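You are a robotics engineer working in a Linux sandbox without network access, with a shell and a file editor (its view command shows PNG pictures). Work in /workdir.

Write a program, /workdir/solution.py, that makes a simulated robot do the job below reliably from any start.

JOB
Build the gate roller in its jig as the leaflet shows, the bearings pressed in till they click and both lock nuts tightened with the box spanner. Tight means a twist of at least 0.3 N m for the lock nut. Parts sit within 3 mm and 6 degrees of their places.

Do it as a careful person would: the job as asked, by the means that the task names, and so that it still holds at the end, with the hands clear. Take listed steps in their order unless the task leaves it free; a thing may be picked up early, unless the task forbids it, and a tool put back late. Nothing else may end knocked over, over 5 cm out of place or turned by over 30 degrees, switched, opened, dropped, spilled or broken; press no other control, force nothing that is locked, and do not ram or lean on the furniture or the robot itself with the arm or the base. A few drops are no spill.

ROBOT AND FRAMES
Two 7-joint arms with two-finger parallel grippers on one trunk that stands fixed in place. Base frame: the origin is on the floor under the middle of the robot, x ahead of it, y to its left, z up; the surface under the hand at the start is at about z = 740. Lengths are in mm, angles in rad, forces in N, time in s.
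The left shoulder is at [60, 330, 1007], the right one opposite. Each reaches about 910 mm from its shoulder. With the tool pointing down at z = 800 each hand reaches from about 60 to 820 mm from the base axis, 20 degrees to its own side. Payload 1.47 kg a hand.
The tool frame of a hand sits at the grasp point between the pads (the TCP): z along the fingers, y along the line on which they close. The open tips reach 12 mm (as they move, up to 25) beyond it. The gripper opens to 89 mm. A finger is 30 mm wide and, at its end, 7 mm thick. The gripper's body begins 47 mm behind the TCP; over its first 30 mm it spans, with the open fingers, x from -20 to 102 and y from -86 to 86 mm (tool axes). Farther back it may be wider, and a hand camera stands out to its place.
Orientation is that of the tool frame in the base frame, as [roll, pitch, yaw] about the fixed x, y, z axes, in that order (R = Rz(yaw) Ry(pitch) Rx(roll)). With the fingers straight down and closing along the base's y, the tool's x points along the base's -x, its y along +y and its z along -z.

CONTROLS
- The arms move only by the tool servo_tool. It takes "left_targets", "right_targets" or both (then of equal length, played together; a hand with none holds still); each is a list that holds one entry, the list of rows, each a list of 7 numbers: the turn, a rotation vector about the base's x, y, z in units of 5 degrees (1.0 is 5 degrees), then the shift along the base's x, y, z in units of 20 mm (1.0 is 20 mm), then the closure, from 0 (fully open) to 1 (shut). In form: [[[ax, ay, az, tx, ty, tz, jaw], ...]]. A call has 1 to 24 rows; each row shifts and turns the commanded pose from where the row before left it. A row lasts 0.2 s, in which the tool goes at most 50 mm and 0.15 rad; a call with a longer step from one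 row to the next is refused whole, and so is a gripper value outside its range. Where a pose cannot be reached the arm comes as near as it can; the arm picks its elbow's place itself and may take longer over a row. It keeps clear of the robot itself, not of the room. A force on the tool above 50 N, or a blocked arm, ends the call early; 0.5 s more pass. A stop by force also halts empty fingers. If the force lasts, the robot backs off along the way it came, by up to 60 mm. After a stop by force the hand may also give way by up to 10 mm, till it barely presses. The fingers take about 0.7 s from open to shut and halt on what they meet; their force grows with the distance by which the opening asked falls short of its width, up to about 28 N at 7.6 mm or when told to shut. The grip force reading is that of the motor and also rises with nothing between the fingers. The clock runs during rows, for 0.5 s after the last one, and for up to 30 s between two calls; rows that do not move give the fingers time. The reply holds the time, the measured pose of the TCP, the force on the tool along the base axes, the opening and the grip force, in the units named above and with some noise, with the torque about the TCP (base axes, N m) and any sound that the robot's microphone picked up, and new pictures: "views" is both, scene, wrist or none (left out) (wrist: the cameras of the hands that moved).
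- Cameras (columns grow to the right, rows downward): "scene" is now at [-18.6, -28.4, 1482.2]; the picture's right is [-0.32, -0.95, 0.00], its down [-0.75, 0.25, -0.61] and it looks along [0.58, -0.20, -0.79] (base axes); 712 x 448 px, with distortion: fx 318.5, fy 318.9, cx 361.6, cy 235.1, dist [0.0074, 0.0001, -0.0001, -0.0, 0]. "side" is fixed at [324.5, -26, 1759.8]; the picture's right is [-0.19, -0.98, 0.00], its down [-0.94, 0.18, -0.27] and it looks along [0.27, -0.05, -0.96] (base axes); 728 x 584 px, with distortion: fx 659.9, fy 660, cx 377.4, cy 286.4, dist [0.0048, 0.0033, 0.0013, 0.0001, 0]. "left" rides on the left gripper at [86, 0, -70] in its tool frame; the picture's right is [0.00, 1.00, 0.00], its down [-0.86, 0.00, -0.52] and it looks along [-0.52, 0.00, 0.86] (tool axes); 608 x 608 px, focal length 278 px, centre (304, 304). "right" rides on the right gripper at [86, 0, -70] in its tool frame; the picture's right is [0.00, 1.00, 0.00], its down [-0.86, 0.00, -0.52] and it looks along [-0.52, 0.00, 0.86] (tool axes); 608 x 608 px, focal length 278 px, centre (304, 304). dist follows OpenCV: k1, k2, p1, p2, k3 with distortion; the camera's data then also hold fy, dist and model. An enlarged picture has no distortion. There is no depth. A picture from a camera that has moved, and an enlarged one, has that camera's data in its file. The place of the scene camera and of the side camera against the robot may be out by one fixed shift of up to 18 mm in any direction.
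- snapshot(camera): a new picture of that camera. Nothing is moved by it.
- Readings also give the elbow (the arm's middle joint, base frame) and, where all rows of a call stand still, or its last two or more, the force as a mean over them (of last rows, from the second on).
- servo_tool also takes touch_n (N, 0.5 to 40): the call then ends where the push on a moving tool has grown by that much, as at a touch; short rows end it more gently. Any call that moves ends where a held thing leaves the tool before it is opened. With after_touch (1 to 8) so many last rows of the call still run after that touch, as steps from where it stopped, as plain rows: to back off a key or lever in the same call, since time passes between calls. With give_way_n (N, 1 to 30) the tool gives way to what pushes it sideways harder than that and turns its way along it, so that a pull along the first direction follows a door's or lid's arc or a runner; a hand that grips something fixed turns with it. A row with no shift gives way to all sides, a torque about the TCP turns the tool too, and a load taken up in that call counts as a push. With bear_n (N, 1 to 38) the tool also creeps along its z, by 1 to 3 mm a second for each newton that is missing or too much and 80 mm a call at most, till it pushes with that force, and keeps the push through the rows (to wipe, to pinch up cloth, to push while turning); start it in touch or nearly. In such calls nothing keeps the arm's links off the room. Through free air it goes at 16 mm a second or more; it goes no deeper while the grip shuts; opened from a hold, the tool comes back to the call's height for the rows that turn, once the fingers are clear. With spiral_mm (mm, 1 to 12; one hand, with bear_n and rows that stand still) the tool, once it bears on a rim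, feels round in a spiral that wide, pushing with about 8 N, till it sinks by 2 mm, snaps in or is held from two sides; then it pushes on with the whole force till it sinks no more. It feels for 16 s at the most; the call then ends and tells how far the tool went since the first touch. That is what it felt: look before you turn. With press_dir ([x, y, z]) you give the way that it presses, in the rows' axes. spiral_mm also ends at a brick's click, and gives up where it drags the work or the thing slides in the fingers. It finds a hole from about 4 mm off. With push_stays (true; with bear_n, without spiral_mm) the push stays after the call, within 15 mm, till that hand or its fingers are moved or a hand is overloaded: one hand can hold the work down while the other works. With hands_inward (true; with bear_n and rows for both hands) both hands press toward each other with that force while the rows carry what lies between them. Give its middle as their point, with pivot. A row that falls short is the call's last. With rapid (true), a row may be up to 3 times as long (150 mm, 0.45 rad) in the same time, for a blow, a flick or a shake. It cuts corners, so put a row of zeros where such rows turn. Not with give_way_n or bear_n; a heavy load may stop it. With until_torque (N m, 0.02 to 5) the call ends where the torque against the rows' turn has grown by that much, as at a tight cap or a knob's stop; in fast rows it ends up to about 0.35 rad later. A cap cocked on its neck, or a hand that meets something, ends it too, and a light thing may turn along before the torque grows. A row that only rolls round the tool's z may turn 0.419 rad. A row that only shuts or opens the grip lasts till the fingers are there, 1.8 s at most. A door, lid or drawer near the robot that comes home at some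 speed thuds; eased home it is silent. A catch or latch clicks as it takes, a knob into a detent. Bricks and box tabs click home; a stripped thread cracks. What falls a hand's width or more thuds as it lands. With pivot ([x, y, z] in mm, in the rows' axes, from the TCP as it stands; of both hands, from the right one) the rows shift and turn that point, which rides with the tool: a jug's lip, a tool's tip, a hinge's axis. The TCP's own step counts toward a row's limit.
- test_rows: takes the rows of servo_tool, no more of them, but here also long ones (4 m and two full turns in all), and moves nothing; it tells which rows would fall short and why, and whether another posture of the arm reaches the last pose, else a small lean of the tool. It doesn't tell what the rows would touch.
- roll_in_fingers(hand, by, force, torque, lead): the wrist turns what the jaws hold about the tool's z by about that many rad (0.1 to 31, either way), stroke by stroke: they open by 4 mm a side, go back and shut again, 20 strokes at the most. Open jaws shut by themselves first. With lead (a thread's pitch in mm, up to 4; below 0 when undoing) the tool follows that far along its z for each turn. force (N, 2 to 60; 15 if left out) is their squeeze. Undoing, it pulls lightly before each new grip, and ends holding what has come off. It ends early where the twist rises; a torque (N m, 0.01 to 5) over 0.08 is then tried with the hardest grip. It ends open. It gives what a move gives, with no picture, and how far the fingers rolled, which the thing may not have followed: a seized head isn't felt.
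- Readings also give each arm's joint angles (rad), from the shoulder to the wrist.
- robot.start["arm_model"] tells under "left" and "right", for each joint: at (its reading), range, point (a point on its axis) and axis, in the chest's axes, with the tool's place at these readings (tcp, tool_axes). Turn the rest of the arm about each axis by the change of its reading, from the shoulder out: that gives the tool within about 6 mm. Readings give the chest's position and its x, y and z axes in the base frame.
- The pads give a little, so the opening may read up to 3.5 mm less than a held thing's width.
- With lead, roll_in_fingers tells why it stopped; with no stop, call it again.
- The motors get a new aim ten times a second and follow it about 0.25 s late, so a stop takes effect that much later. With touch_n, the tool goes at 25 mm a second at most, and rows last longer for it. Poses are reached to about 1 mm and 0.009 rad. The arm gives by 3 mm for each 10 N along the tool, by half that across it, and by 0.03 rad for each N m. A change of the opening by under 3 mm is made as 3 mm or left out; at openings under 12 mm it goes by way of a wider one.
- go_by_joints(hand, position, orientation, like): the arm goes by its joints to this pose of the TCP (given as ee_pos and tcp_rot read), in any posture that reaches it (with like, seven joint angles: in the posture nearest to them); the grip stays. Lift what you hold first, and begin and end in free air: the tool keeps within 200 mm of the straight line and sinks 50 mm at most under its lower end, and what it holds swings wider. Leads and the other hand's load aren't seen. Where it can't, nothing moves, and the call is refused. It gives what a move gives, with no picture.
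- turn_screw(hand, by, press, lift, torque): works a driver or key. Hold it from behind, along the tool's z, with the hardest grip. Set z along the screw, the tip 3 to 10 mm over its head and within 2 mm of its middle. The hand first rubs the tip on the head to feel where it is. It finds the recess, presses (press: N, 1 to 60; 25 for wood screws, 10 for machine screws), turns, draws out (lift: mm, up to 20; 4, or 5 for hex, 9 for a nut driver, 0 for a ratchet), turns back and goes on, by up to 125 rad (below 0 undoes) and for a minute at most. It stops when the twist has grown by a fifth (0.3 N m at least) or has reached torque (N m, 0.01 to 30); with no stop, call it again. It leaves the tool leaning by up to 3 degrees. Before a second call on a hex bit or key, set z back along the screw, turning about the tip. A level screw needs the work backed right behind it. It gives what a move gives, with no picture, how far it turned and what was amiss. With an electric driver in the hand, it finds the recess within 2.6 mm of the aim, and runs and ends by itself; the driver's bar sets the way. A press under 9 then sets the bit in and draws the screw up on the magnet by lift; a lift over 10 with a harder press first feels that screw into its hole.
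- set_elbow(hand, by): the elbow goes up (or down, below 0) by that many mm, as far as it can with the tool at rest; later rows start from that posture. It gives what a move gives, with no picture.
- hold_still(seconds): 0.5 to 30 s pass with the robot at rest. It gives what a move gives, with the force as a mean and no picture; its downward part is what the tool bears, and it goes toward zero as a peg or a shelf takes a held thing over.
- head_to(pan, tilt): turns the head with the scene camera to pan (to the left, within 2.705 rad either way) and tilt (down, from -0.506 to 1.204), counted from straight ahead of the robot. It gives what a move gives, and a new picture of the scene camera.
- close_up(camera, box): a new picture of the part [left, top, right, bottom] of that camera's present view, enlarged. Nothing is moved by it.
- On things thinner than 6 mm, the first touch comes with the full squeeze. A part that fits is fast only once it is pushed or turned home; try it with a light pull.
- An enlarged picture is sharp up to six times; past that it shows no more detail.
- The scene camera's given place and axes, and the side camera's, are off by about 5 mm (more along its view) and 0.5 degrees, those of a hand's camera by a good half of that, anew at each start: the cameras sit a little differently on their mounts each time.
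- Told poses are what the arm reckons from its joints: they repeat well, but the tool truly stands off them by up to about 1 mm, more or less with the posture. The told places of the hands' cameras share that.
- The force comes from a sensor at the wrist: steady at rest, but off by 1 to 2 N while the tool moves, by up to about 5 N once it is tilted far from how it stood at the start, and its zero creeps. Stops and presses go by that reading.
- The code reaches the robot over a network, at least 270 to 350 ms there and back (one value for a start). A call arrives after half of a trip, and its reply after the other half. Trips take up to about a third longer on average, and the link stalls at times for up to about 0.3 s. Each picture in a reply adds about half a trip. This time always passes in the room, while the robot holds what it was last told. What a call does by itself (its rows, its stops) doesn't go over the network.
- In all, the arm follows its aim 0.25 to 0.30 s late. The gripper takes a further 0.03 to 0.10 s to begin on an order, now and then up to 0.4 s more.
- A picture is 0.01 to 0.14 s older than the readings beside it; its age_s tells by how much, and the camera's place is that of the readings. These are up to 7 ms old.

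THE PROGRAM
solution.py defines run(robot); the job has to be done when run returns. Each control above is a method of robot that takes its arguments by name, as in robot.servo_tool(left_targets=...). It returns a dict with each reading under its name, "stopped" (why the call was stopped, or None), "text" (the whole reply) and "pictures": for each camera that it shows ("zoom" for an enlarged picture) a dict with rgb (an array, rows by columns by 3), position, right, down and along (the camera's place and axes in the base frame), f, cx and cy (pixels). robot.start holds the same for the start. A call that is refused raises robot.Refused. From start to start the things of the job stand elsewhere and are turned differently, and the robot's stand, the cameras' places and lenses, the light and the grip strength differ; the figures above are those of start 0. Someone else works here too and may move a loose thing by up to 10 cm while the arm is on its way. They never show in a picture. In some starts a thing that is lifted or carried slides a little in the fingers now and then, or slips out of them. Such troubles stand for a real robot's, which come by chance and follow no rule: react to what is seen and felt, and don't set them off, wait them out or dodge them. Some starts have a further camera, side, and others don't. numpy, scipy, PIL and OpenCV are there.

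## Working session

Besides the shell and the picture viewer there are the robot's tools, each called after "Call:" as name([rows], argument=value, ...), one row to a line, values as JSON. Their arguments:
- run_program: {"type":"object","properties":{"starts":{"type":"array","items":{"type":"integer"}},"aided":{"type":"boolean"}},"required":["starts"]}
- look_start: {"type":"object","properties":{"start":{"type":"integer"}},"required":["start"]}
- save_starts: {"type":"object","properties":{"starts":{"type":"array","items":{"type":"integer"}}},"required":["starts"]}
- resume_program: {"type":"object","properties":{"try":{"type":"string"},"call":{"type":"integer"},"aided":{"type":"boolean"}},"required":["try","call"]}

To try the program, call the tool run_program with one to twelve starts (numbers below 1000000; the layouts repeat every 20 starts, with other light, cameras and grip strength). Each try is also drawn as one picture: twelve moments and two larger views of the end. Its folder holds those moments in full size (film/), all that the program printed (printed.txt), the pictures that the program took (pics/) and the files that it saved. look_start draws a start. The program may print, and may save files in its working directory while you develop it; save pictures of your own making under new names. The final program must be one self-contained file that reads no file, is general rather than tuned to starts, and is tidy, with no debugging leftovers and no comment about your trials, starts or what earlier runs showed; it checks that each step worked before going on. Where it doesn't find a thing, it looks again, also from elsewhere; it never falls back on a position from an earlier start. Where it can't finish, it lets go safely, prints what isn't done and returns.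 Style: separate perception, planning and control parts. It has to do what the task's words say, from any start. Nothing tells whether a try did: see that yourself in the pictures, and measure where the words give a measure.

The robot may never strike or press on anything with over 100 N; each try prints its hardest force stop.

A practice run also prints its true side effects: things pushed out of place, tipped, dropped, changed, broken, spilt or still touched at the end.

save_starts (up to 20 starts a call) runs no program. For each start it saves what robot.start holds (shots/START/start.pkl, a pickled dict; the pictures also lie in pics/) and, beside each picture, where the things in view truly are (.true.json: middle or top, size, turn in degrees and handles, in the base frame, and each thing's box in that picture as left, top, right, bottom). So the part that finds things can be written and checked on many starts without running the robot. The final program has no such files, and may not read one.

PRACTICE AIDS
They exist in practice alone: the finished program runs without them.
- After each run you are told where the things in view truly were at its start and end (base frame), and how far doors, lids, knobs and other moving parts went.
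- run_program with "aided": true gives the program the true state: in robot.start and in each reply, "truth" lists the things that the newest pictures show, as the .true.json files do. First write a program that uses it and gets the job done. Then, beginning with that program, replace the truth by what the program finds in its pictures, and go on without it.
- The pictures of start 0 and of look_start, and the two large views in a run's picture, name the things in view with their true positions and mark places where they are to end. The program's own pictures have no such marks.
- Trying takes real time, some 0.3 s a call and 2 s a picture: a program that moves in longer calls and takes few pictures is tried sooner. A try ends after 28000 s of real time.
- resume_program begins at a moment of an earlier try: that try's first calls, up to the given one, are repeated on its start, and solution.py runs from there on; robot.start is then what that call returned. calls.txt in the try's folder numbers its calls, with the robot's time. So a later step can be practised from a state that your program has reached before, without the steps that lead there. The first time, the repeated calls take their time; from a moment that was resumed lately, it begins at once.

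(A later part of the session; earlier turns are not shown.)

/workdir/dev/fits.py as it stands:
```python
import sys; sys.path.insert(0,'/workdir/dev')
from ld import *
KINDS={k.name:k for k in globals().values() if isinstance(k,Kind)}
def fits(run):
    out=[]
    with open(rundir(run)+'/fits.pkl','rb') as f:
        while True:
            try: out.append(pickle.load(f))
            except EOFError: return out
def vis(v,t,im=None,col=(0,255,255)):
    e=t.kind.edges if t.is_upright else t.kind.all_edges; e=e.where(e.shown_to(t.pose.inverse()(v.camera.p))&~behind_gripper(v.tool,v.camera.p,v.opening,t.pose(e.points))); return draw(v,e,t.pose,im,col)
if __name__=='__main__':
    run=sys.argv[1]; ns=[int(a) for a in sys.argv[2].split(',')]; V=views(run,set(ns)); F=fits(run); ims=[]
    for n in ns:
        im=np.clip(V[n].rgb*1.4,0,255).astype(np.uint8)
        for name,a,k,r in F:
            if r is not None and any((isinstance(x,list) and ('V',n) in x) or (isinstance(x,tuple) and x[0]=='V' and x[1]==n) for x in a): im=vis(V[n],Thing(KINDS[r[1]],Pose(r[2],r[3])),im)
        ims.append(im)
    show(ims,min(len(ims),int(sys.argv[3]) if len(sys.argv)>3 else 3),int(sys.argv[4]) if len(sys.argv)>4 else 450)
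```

```bash
cd /workdir && grep -B8 -m1 "SETBACK there" runs/022_start210/log.txt | cut -c1-220; grep -h -E "heard|pressed" runs/022_start214/log.txt | cut -c1-200 | head -5; grep -h "pressed" runs/022_*/log.txt | grep True | cut -c1-100; grep -B8 -A6 "do not get down" runs/022_start211/log.txt | cut -c1-220;  grep -h check runs/022_*/log.txt | grep -v DONE | cut -c1-110; python3 dev/fits.py runs/022_start214 49,52,53,77,78,79 3 400
```

```text
[c188 v51] STATE 12
[c191 v52] inspect <ball bearing [874.4 -88.  749. ] y0.0 t0.0 s0.99> None
[c199 v56] new [<box spanner [ 980.92 -247.79  856.  ] y93.4 t0.0 s0.84>, <box spanner [ 975.77 -120.64  856.  ] y80.0 t0.0 s0.72>, <ball bearing [ 915.2 -130.4  749. ] y0.0 t0.0 s0.99>]
[c201 v57] inspect <ball bearing [ 915.2 -130.4  749. ] y0.0 t0.0 s0.99> <ball bearing [ 915.19 -130.47  748.87] y-0.0 t0.0 s0.91>
[c201 v57] height None
[c201 v57] None
[c201 v57] handy None
[c201 v57] shove None
[c201 v57] SETBACK there is no way to take the ball bearing
[c190 v49]   > servo_tool {} None {'heard': 'snap'} <[600.4  42.1 817.5] y-28.0 t20.9> [-4.8  3.3 18.6] [ 0.05  0.19 -0.02] 13.5
[c190 v49] pressed True [-4.8  3.3 18.6] [ -2.67   1.62 -15.  ] [ 0.63 -0.01  0.18]
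[c303 v77] pressed False [-3.1 -1.9 43.3] [-11.35  -6.55 -36.  ] [-0.18  0.23 -0.22]
[c330 v78] pressed False [-3.4 -2.2 43.5] [-11.6   -7.22 -36.  ] [-0.97 -0.34 -0.32]
[c357 v79] pressed False [-3.4 -2.1 43.1] [-11.25  -6.88 -36.  ] [-0.43  0.59 -0.62]
[c213 v49] pressed True [-2.3  1.1 32.2] [ -8.3    4.43 -27.  ] [-0.09 -0.17 -0.28]
[c252 v54] pressed True [-2.3 -2.9 14.4] [ -2.15  -0.6  -12.  ] [-0.02  0.49  0.42]
[c201 v49] pressed True [-3.1  1.3 13.9] [ -1.35   0.75 -12.  ] [ 0.55 -0.28 -0.13]
[c242 v55] pressed True [-3.4 -1.3 21.2] [ -3.2   -1.57 -18.  ] [ 0.66 -0.   -0.33]
[c193 v49] pressed True [-2.3  0.7 20.4] [ -4.23   1.67 -18.  ] [-0.19 -0.29 -0.35]
[c229 v54] pressed True [-3.3  2.  18.6] [ -3.83   1.93 -18.  ] [-0.52 -0.09 -0.35]
[c190 v49] pressed True [-4.8  3.3 18.6] [ -2.67   1.62 -15.  ] [ 0.63 -0.01  0.18]
[c216 v56] pressed True [-2.6  1.3 17.4] [ -1.92   0.65 -12.  ] [ 0.39  0.16 -0.44]
[c255 v61] pressed True [-4.   2.1 24. ] [ -2.88   1.38 -18.  ] [ 1.49 -0.15 -0.54]
[c257 v70] pressed True [-4.2  1.7 17.8] [ -2.7    1.12 -15.  ] [0.41 0.09 0.74]
[c298 v75] pressed True [-3.1 -1.4 19.1] [ -4.28  -2.02 -18.  ] [-0.41  0.35 -0.26]
[c220 v52] pressed True [-4.   1.4 30.6] [ -7.55   2.23 -24.  ] [-0.27 -0.47 -0.32]
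[c254 v57] pressed True [-4.6  3.4 23. ] [ -3.88   1.73 -18.  ] [ 0.21  0.04 -0.32]
[c212 v51] shut 29.7 [0.3 0.1 0.3]
[c215 v52] aim 0.93 [ 0.41 -0.05 -0.  ]
[c217 v53] in hand 0.92 [ 0.19 -0.02 20.13] [ 0.21 -0.68 -0.01] [ 0.  0. -0.] 29.7
[c219 v53] slide [ 0.32 -0.24 -1.72] 28.8 [ 0.1 -2.   0.3]
[c223 v54] inspect <ball bearing [643.9  -43.2  793.47] y30.3 t0.3 s1.00> <ball bearing [643.8  -42.41 789.79] y0.0 t1.0 s0.87>
[c223 v54] height 0.8
[c227 v54]   > servo_tool {'touch_n': 4} stopped in row 9 (right hand): the force on the tool changed by as much as was asked  <[648.7 -39.8 830.1] y26.2 t20.2> [0.4 0.2 0.3] [-0.04  0.04  0.01] 12.8
[c227 v54] press touch [-0.08  0.16 12.57] 12.8
[c227 v54] SETBACK the fingers do not get down to the bearing
[c230 v55] inspect <ball bearing [643.8  -42.41 789.79] y0.0 t1.0 s0.87> <ball bearing [643.66 -42.65 789.74] y-0.0 t0.0 s0.86>
[c230 v55] height 0.75
[c236 v55]   > servo_tool {'touch_n': 4} stopped in row 23 (right hand): the force on the tool changed by as much as was asked  <[649.3 -40.  818.3] y26.1 t20.1> [ 0.3 -0.1  0.6] [0.   0.05 0.02] 12.8
[c236 v55] press touch [0.66 0.2  0.77] 12.8
[c242 v55]   > servo_tool {} None {'heard': 'snap'} <[649.3 -40.2 817.2] y26.0 t21.0> [-3.4 -1.3 21.2] [-0.1   0.24  0.02] 12.8
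[c242 v55] pressed True [-3.4 -1.3 21.2] [ -3.2   -1.57 -18.  ] [ 0.66 -0.   -0.33]
[c573 v113] check <lock nut [593.95  44.8  813.29] y29.6 t0.2 s0.88> [0.59 0.71 1.15]
[c578 v115] check <lock nut [594.3  -45.47 812.97] y43.9 t0.4 s0.86> [0.86 1.06 0.83]
[c681 v137] check <lock nut [644.07  46.62 813.56] y18.7 t0.8 s0.76> [-0.43 -0.05  0.87]
[c686 v139] check <lock nut [642.58 -43.18 812.83] y30.1 t2.3 s0.74> [-0.64 -1.78  0.13]
[c609 v132] check <lock nut [644.22  94.33 813.66] y34.0 t0.3 s0.82> [0.62 0.35 0.95]
[c613 v134] check <lock nut [643.54   4.32 813.07] y20.3 t1.5 s0.74> [ 0.64 -0.31  0.35]
[c657 v130] check <lock nut [594.74 194.18 813.1 ] y29.0 t0.8 s0.80> [0.73 0.39 0.1 ]
[c661 v132] check <lock nut [593.77 104.14 812.95] y17.7 t0.7 s0.86> [ 0.77 -0.6  -0.05]
[c843 v181] check <lock nut [644.18  43.55 813.34] y13.0 t0.3 s0.90> [0.2  0.19 1.02]
[c848 v183] check <lock nut [644.07 -46.   812.9 ] y41.2 t0.5 s0.83> [-0.25  0.17  0.58]
[c609 v121] check <lock nut [594.81 144.94 813.14] y29.4 t0.5 s0.82> [-0.13  0.43  0.06]
[c613 v123] check <lock nut [593.72  55.13 812.62] y34.6 t1.0 s0.85> [-0.32 -0.72 -0.46]
```

View /workdir/v/m.png

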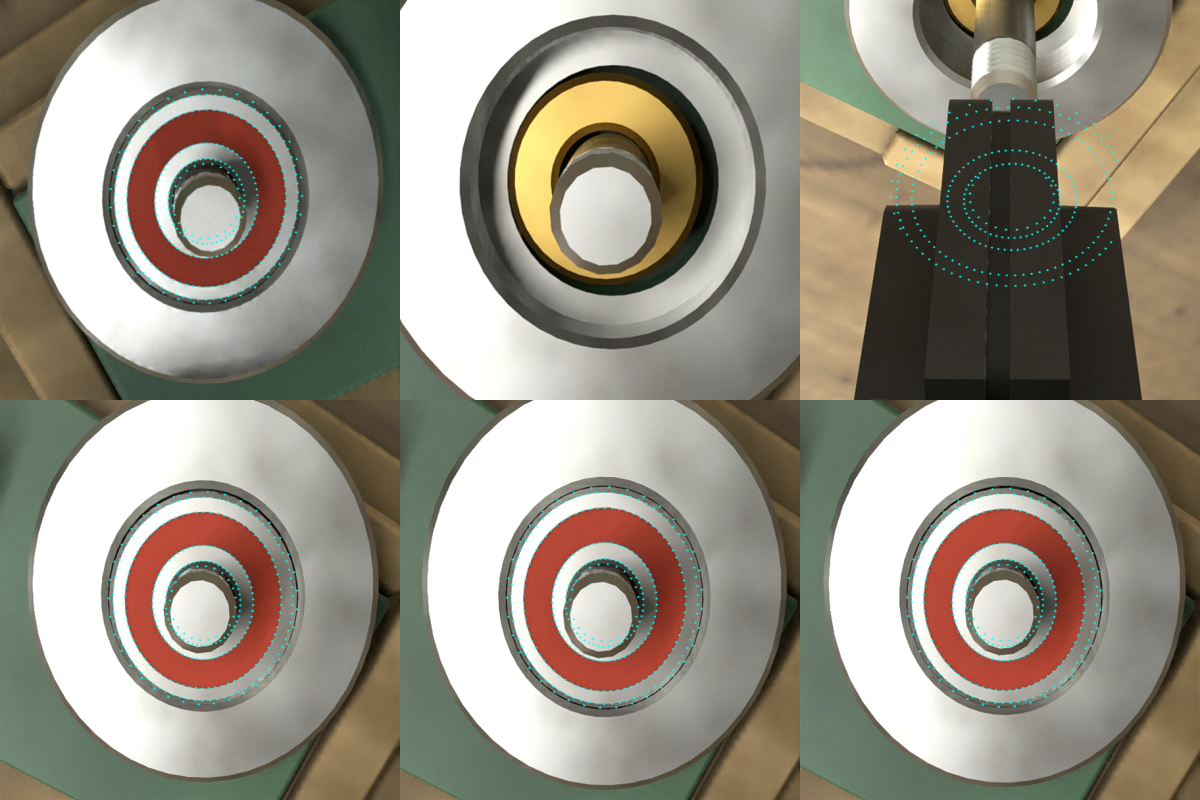

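```bash
cd /workdir && ls runs/022_start214; grep -n -i -E "snap[^s]|heard|click" runs/022_start214/calls.txt | head; sed -n '268,290p' runs/022_start214/calls.txt | cut -c1-200; for r in runs/01[78]_* runs/022_*; do grep -h -B9 "pressed" $r/log.txt | grep -E "slide|height|press touch|pressed" | head -8 | sed -E 's/\[c[0-9]+ v[0-9]+\] //' | awk '{printf "%s | ", substr($0,1,48)} /pressed/{print ""}'; done | sed -E 's/ +/ /g' | cut -c1-170
```

```text
calls.txt
film
film.png
fits.pkl
joints.txt
log.txt
pics
printed.txt
solution.py
state_11.pkl
state_12.pkl
state_13.pkl
state_14.pkl
state_15.pkl
state_16.pkl
views.pkl
268 629.2 s close_up
269 631.4 s servo_tool
270 631.8 s close_up
271 633.6 s servo_tool
272 635.0 s servo_tool
273 636.5 s servo_tool
274 638.0 s servo_tool
275 639.5 s servo_tool
276 644.5 s servo_tool
277 646.2 s servo_tool
278 648.1 s servo_tool
279 650.0 s servo_tool
280 650.4 s close_up
281 652.5 s servo_tool
282 654.6 s servo_tool
283 656.1 s servo_tool
284 657.5 s servo_tool
285 659.0 s servo_tool
286 664.4 s servo_tool
287 665.8 s servo_tool
288 667.0 s servo_tool
289 668.3 s servo_tool
290 669.6 s servo_tool
slide [-0.03 -0.2 2.73] 26.0 [-0.1 -0.3 1. ] | slide [-0.03 -0.1 2.33] 26.0 [-2.2 -1.7 5.7] | slide [-0.23 0.1 -1.07] 26.0 [-2.3 -0.6 7.7] | height 0.74 | press touch [ 0
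slide [ 0.09 0.16 23.59] 26.0 [ 0.4 -0.3 0. ] | slide [ 0. -0.2 -0.71] 26.0 [-0.6 -0.7 2. ] | slide [-0.36 0.03 13.49] 26.0 [ 0.2 0.1 -0.9] | slide [-0.46 0.03 -1.71] 26.
slide [-0.34 0.09 13.3 ] 26.0 [ 0.2 0. -0.1] | slide [-0.34 0.09 -1.3 ] 26.0 [-2.5 -1.5 0.8] | height 1.15 | slide [ 0.48 -0. 12.68] 26.0 [-0.7 -0.1 -0.8] | slide [ 0.48 
slide [-0.15 0.03 -1.12] 26.0 [0.2 0.1 1. ] | height 0.87 | slide [ 0.58 -0.04 13.72] 26.0 [-0.8 0. 0.7] | slide [ 0.48 -0.14 13.32] 26.0 [-0.7 -0.3 0.1] | slide [ 0.78 -
slide [ 0.21 0.05 -0.92] 26.0 [-0.8 0.3 -0.3] | height 1.02 | slide [0.13 0.01 0.4 ] 26.0 [-0.8 -1. 3. ] | height 7.09 | press touch [-0.4 -0.2 6.84] 13.2 | pressed True 
slide [ 0.39 -0.13 13.88] 26.0 [ 0.2 -0.7 -0.6] | slide [ 0.59 -0.13 13.18] 26.0 [ 0.4 -0.6 -0.9] | slide [-0.11 -0.03 -0.62] 26.0 [ 1.1 -0.5 -0.8] | height 6.47 | slide 
slide [0.61 0.31 0. ] 26.0 [-0.6 -0.7 3.9] | height 7.04 | press touch [0.61 0.01 0.97] 13.2 | pressed True [-2.5 1.1 29.4] [ -7.45 3.65 -25 | 
pressed False [-2. -1.4 43.5] [-11.8 -7.25 -3 | 
pressed False [-2.2 -1.5 43.7] [-12.27 -8.12 -3 | 
slide [ 0.14 -0.29 -1.13] 26.0 [0.1 0.3 1.5] | height 1.21 | press touch [-0.1 -0.35 1.85] 13.1 | pressed True [-3.6 1.9 23.8] [ -5.02 2.8 -21 | 
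slide [-0.41 -0.17 -1.44] 26.0 [ 0.3 0.3 -0.3] | height 6.8 | press touch [ 0.31 -0.12 0.85] 13.1 | pressed True [-3.4 -1.9 16.7] [ -3.05 -1.52 -15 | 
slide [ 0.22 0.12 26.51] 28.8 [ 0.2 -0.5 -0.2] | slide [0. 0.3 0.61] 28.8 [-1.4 -1.4 3.4] | height 6.62 | press touch [0.41 0.45 0.03] 13.6 | pressed True [-3.7 1.5 19.9]
slide [-0.29 0.18 27.28] 28.8 [-0.1 -0.4 -0.1] | slide [-0.29 0.18 -0.82] 28.8 [-0.5 -0.9 1.3] | height 0.95 | slide [ 0.4 0.38 27.08] 28.8 [ 0.3 0.1 -0.4] | slide [-0.5 
slide [-0.51 -0.64 -1.27] 28.8 [ 0.4 0.1 -0.2] | height 0.65 | press touch [ 0.51 -0.12 0.85] 13.2 | slide [0.43 0.05 0.61] 28.8 [0.8 0.1 3.7] | height 6.45 | press touch
slide [ 0.17 -0.1 1.12] 28.8 [-1.9 -0.4 3.4] | height 7.28 | press touch [-0.04 0.08 -0.24] 13.1 | pressed True [-4.7 -2.1 20.5] [ -4.38 -1.4 -18 | 
slide [0.3 0.47 0.67] 28.8 [-1. -1.2 3.5] | height 0.93 | press touch [ 0.23 -0.88 0.49] 12.5 | pressed True [-3.4 2.1 14.7] [ -1.45 0.68 -12 | 
slide [0.21 0.39 0.17] 28.8 [-0.2 0.2 0.4] | height 0.95 | press touch [ 0.82 -0.65 1.39] 13.1 | pressed True [-3.9 -2.7 19.1] [ -2.65 -1.47 -15 | 
slide [ 0.42 0.13 27.25] 28.8 [-0.1 -1.2 0.4] | slide [ 0.3 0. -0.75] 28.8 [0.3 0. 0.2] | height 0.75 | press touch [-0.25 -0.21 0.93] 13.3 | pressed True [-2.4 -2. 33.9]
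press touch [0.3 0.35 7.03] 13.3 | press touch [0.4 0.35 0.93] 13.3 | pressed True [-3.4 -1.5 18.9] [ -3. -1.38 -15 | 
slide [-0.13 0.37 1.37] 28.8 [-2.1 -0.8 4.6] | height 0.98 | press touch [ 0.28 -0.16 1.37] 13.2 | pressed True [-3. -1.3 26.5] [ -6.2 -4.35 -25 | 
slide [-0.04 0.62 1.37] 28.8 [-2.1 1.1 5. ] | height 7.53 | press touch [0.06 0.4 1.57] 13.2 | pressed True [-4.4 -1.9 23.8] [ -5.4 -2.17 -21 | 
slide [0.12 0.45 0.32] 28.8 [-0.2 -0.4 2. ] | height 1.4 | press touch [ 0.21 -0.27 0.92] 12.4 | pressed True [-2.3 1.1 32.2] [ -8.3 4.43 -27 | 
slide [-0.1 -0.13 27.52] 28.8 [ 0. -0.3 -0.3] | slide [0.3 0.07 2.42] 28.8 [-2.3 -0.1 6.3] | slide [0.1 0.17 0.52] 28.8 [-4.8 -1.5 9.5] | height 6.37 | slide [ 0.71 -0.29
height 0.8 | press touch [-0.08 0.16 12.57] 12.8 | height 0.75 | press touch [0.66 0.2 0.77] 12.8 | slide [0.24 0.22 0.27] 28.8 [0.1 2.2 2.6] | height 4.68 | press touch 
slide [-0.39 0.31 1.96] 28.8 [-0.3 2.6 0.2] | slide [ 0.01 0.31 -0.04] 28.8 [-0.1 2.5 -0.2] | height 1.34 | press touch [-0.32 0.01 0.75] 12.4 | slide [ 0.44 -0.42 -0.47]
slide [ 0.02 -0.29 -0.2 ] 28.8 [-1.2 -1. 3.5] | height 0.16 | press touch [ 0.52 0.13 -0.12] 12.3 | pressed False [-3.1 -1.9 43.3] [-11.35 -6.55 -3 | 
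slide [-0.3 0.52 1.99] 28.8 [-0.9 0.8 3.4] | slide [-0.2 0.62 1.99] 28.8 [-3.3 -1.6 8.2] | slide [-0.2 0.52 1.89] 28.8 [-5.3 -4. 12.6] | slide [-0.2 0.52 1.89] 28.8 [-6.3
slide [0.02 0.78 1.72] 28.8 [-0.2 0.3 0.9] | press touch [ 0.51 -0.01 7.84] 13.6 | press touch [ 0.31 -0.11 1.74] 13.6 | pressed True [-4.2 1.7 17.8] [ -2.7 1.12 -15 | 
slide [-0.06 -0.22 26.9 ] 28.8 [-0.3 0.4 0. ] | slide [-0.06 0.38 -0.5 ] 28.8 [-0.3 0.3 1. ] | height 0.91 | press touch [-0.01 0.25 0.84] 13.2 | pressed True [-3.1 -1.4 
press touch [ 0.23 -0.37 5.78] 13.2 | press touch [ 0.03 -0.47 0.88] 13.2 | pressed True [-4. 1.4 30.6] [ -7.55 2.23 -24 | 
slide [ 0.17 -0.1 26.9 ] 28.8 [-0.7 -0.3 0.1] | slide [-0.43 -0.3 -1.2 ] 28.8 [-0.7 -0.3 0. ] | height 0.8 | press touch [ 0.51 -0.26 0.88] 13.2 | pressed True [-4.6 3.4 
```

```bash
cd /workdir && ls && wc -l src/*.py && cat build.sh ed.py dev/log.py
```

```text
__pycache__
build.sh
dev
ed.py
last.sh
mont.py
pics
runs
shots
solution.py
src
src_v17
src_v18
src_v22
start0
truth.py
v
   217 src/a_geometry.py
   181 src/a_parts.py
   254 src/b_view.py
   189 src/c_find.py
   111 src/c_stray.py
   431 src/d_plan.py
   150 src/e_control.py
   173 src/f_cell.py
   160 src/g_hands.py
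   277 src/h_job.py
  2143 total
#!/bin/bash
cd /workdir; cat src/*.py "$@" > solution.py; python3 -m py_compile solution.py && wc -l solution.py
def sub(p,*pairs):
    p=p if p.startswith('/') else '/workdir/src/'+p; s=open(p).read()
    for a,b in zip(pairs[::2],pairs[1::2]):
        assert s.count(a)==1,(p,s.count(a),a); s=s.replace(a,b)
    open(p,'w').write(s)
def cut(p,a,b,new):
    p=p if p.startswith('/') else '/workdir/src/'+p; s=open(p).read(); assert s.count(a)==1,(s.count(a),a); i=s.index(a); j=s.index(b,i+1) if b else len(s)
    open(p,'w').write(s[:i]+new+s[j:])


import pickle, time
np.set_printoptions(precision=2,suppress=True,linewidth=200)
LOG=[]; TAG=['']; NC=[0]; VERB=[False]
_vinit=View.__init__
def _vi(self,picture,mount,opening):
    _vinit(self,picture,mount,opening)
    d={k:v for k,v in picture.items() if k!='rgb'}
    d['jpg']=cv2.imencode('.jpg',self.rgb[...,::-1],[cv2.IMWRITE_JPEG_QUALITY,97,cv2.IMWRITE_JPEG_SAMPLING_FACTOR,cv2.IMWRITE_JPEG_SAMPLING_FACTOR_444])[1]
    d['mount']=(mount.mount.p,mount.mount.R); d['wood']=mount.wood; d['oid']=id(mount); d['tag']=TAG[0]; d['opening']=opening; self.n=len(LOG); LOG.append(1); NC[0]+=1
    with open('views.pkl','ab') as f: pickle.dump(d,f)
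View.__init__=_vi
Thing.__repr__=lambda t:f"<{t.kind.name} {t.pose.p} y{np.degrees(t.pose.yaw):.1f} t{np.degrees(np.arccos(np.clip(t.pose.R[2,2],-1,1))):.1f} s{t.score:.2f}>"
Pose.__repr__=lambda t:f"<{t.p} y{np.degrees(t.yaw):.1f} t{np.degrees(t.tilt):.1f}>"
Grip.__repr__=lambda g:f"<grip {g.side} w{g.handle.width} {g.tool} lean {g.lean} c{g.cost:.2f} goal {g.goal}>"
LF=open('log.txt','a'); JF=open('joints.txt','a')
def say(*a): print(f'[c{NC[0]} v{len(LOG)-1}]',*[round(x,2) if isinstance(x,float) else x for x in a],flush=True,file=LF)
_call=Arm.call
def _c(self,control,**k):
    r=_call(self,control,**k); NC[0]+=1
    print(NC[0],self.side[0],control[:5],self._read('joint angles'),self.pose,self._read('elbow'),file=JF,flush=True)
    known=('time','stopped','text','pictures','truth')
    extra={a:b for a,b in self.reading.items() if a not in known and not a.startswith(('left_','right_','chest','head','left joints','right joints','stopped'))}
    if r or extra or VERB[0]: say('  >',control,{a:b for a,b in k.items() if 'targets' not in a},r and r.split('; the commanded')[0],extra or '',self.pose,self.force,self.torque,self.opening)
    return r
Arm.call=_c
_fe=fit_edges
def fit_edges(views,edges,pose,doubt,cue=None,starts=80):
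    f=_fe(views,edges,pose,doubt,cue,starts); return f
def _logged(name):
    fn=globals()[name]
    def plain(x):
        if isinstance(x,View): return ('V',x.n)
        if isinstance(x,Thing): return ('T',x.kind.name,x.pose.p,x.pose.R,x.score)
        if isinstance(x,Fit): return ('T',PLATE.name,x.pose.p,x.pose.R,x.score())
        if isinstance(x,Pose): return ('P',x.p,x.R)
        if isinstance(x,Kind): return ('K',x.name)
        if isinstance(x,list): return [plain(y) for y in x]
        return x
    def w(*a,**k):
        r=fn(*a,**k)
        with open('fits.pkl','ab') as f: pickle.dump((name,plain(list(a)),{x:plain(y) for x,y in k.items()},plain(r)),f)
        return r
    globals()[name]=w
for _n in ('measure','follow','realign','search_pose'): _logged(_n)
KINDS={k.name:k for k in (SPACER,BEARING,WHEEL,NUT,BLOCK,COVER,PLATE,SPANNER,JIG,RACK,NUT_STAND,LEAFLET,SPANNER_STAND)}
def save_state(F,name):
    F.arms['left'].rest(); T=lambda t:t and (t.kind.name,t.pose.p,t.pose.R,t.score)
    pickle.dump(dict(f=[T(t) for t in F.scene.fixtures.values()],l=[T(t) for t in F.scene.loose],b=[T(t) for t in F.scene.built],nc=NC[0],
        a={s:(a.optics.mount.p,a.optics.mount.R,a.optics.wood,a.jaw,T(a.load)) for s,a in F.arms.items()}),open(f'state_{name}.pkl','wb'))
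    say('STATE',name)
def load_state(F,path):
    d=pickle.load(open(path,'rb')); T=lambda t:t and Thing(KINDS[t[0]],Pose(t[1],t[2]),t[3])
    F.scene.fixtures={KINDS[t[0]]:T(t) for t in d['f']}; F.scene.loose=[T(t) for t in d['l']]; F.scene.built=[T(t) for t in d['b']]; NC[0]=d['nc']
    for s,(p,R,w,j,l) in d['a'].items(): a=F.arms[s]; a.optics.mount=Pose(p,R); a.optics.wood=w; a.jaw=j; a.load=T(l)
```

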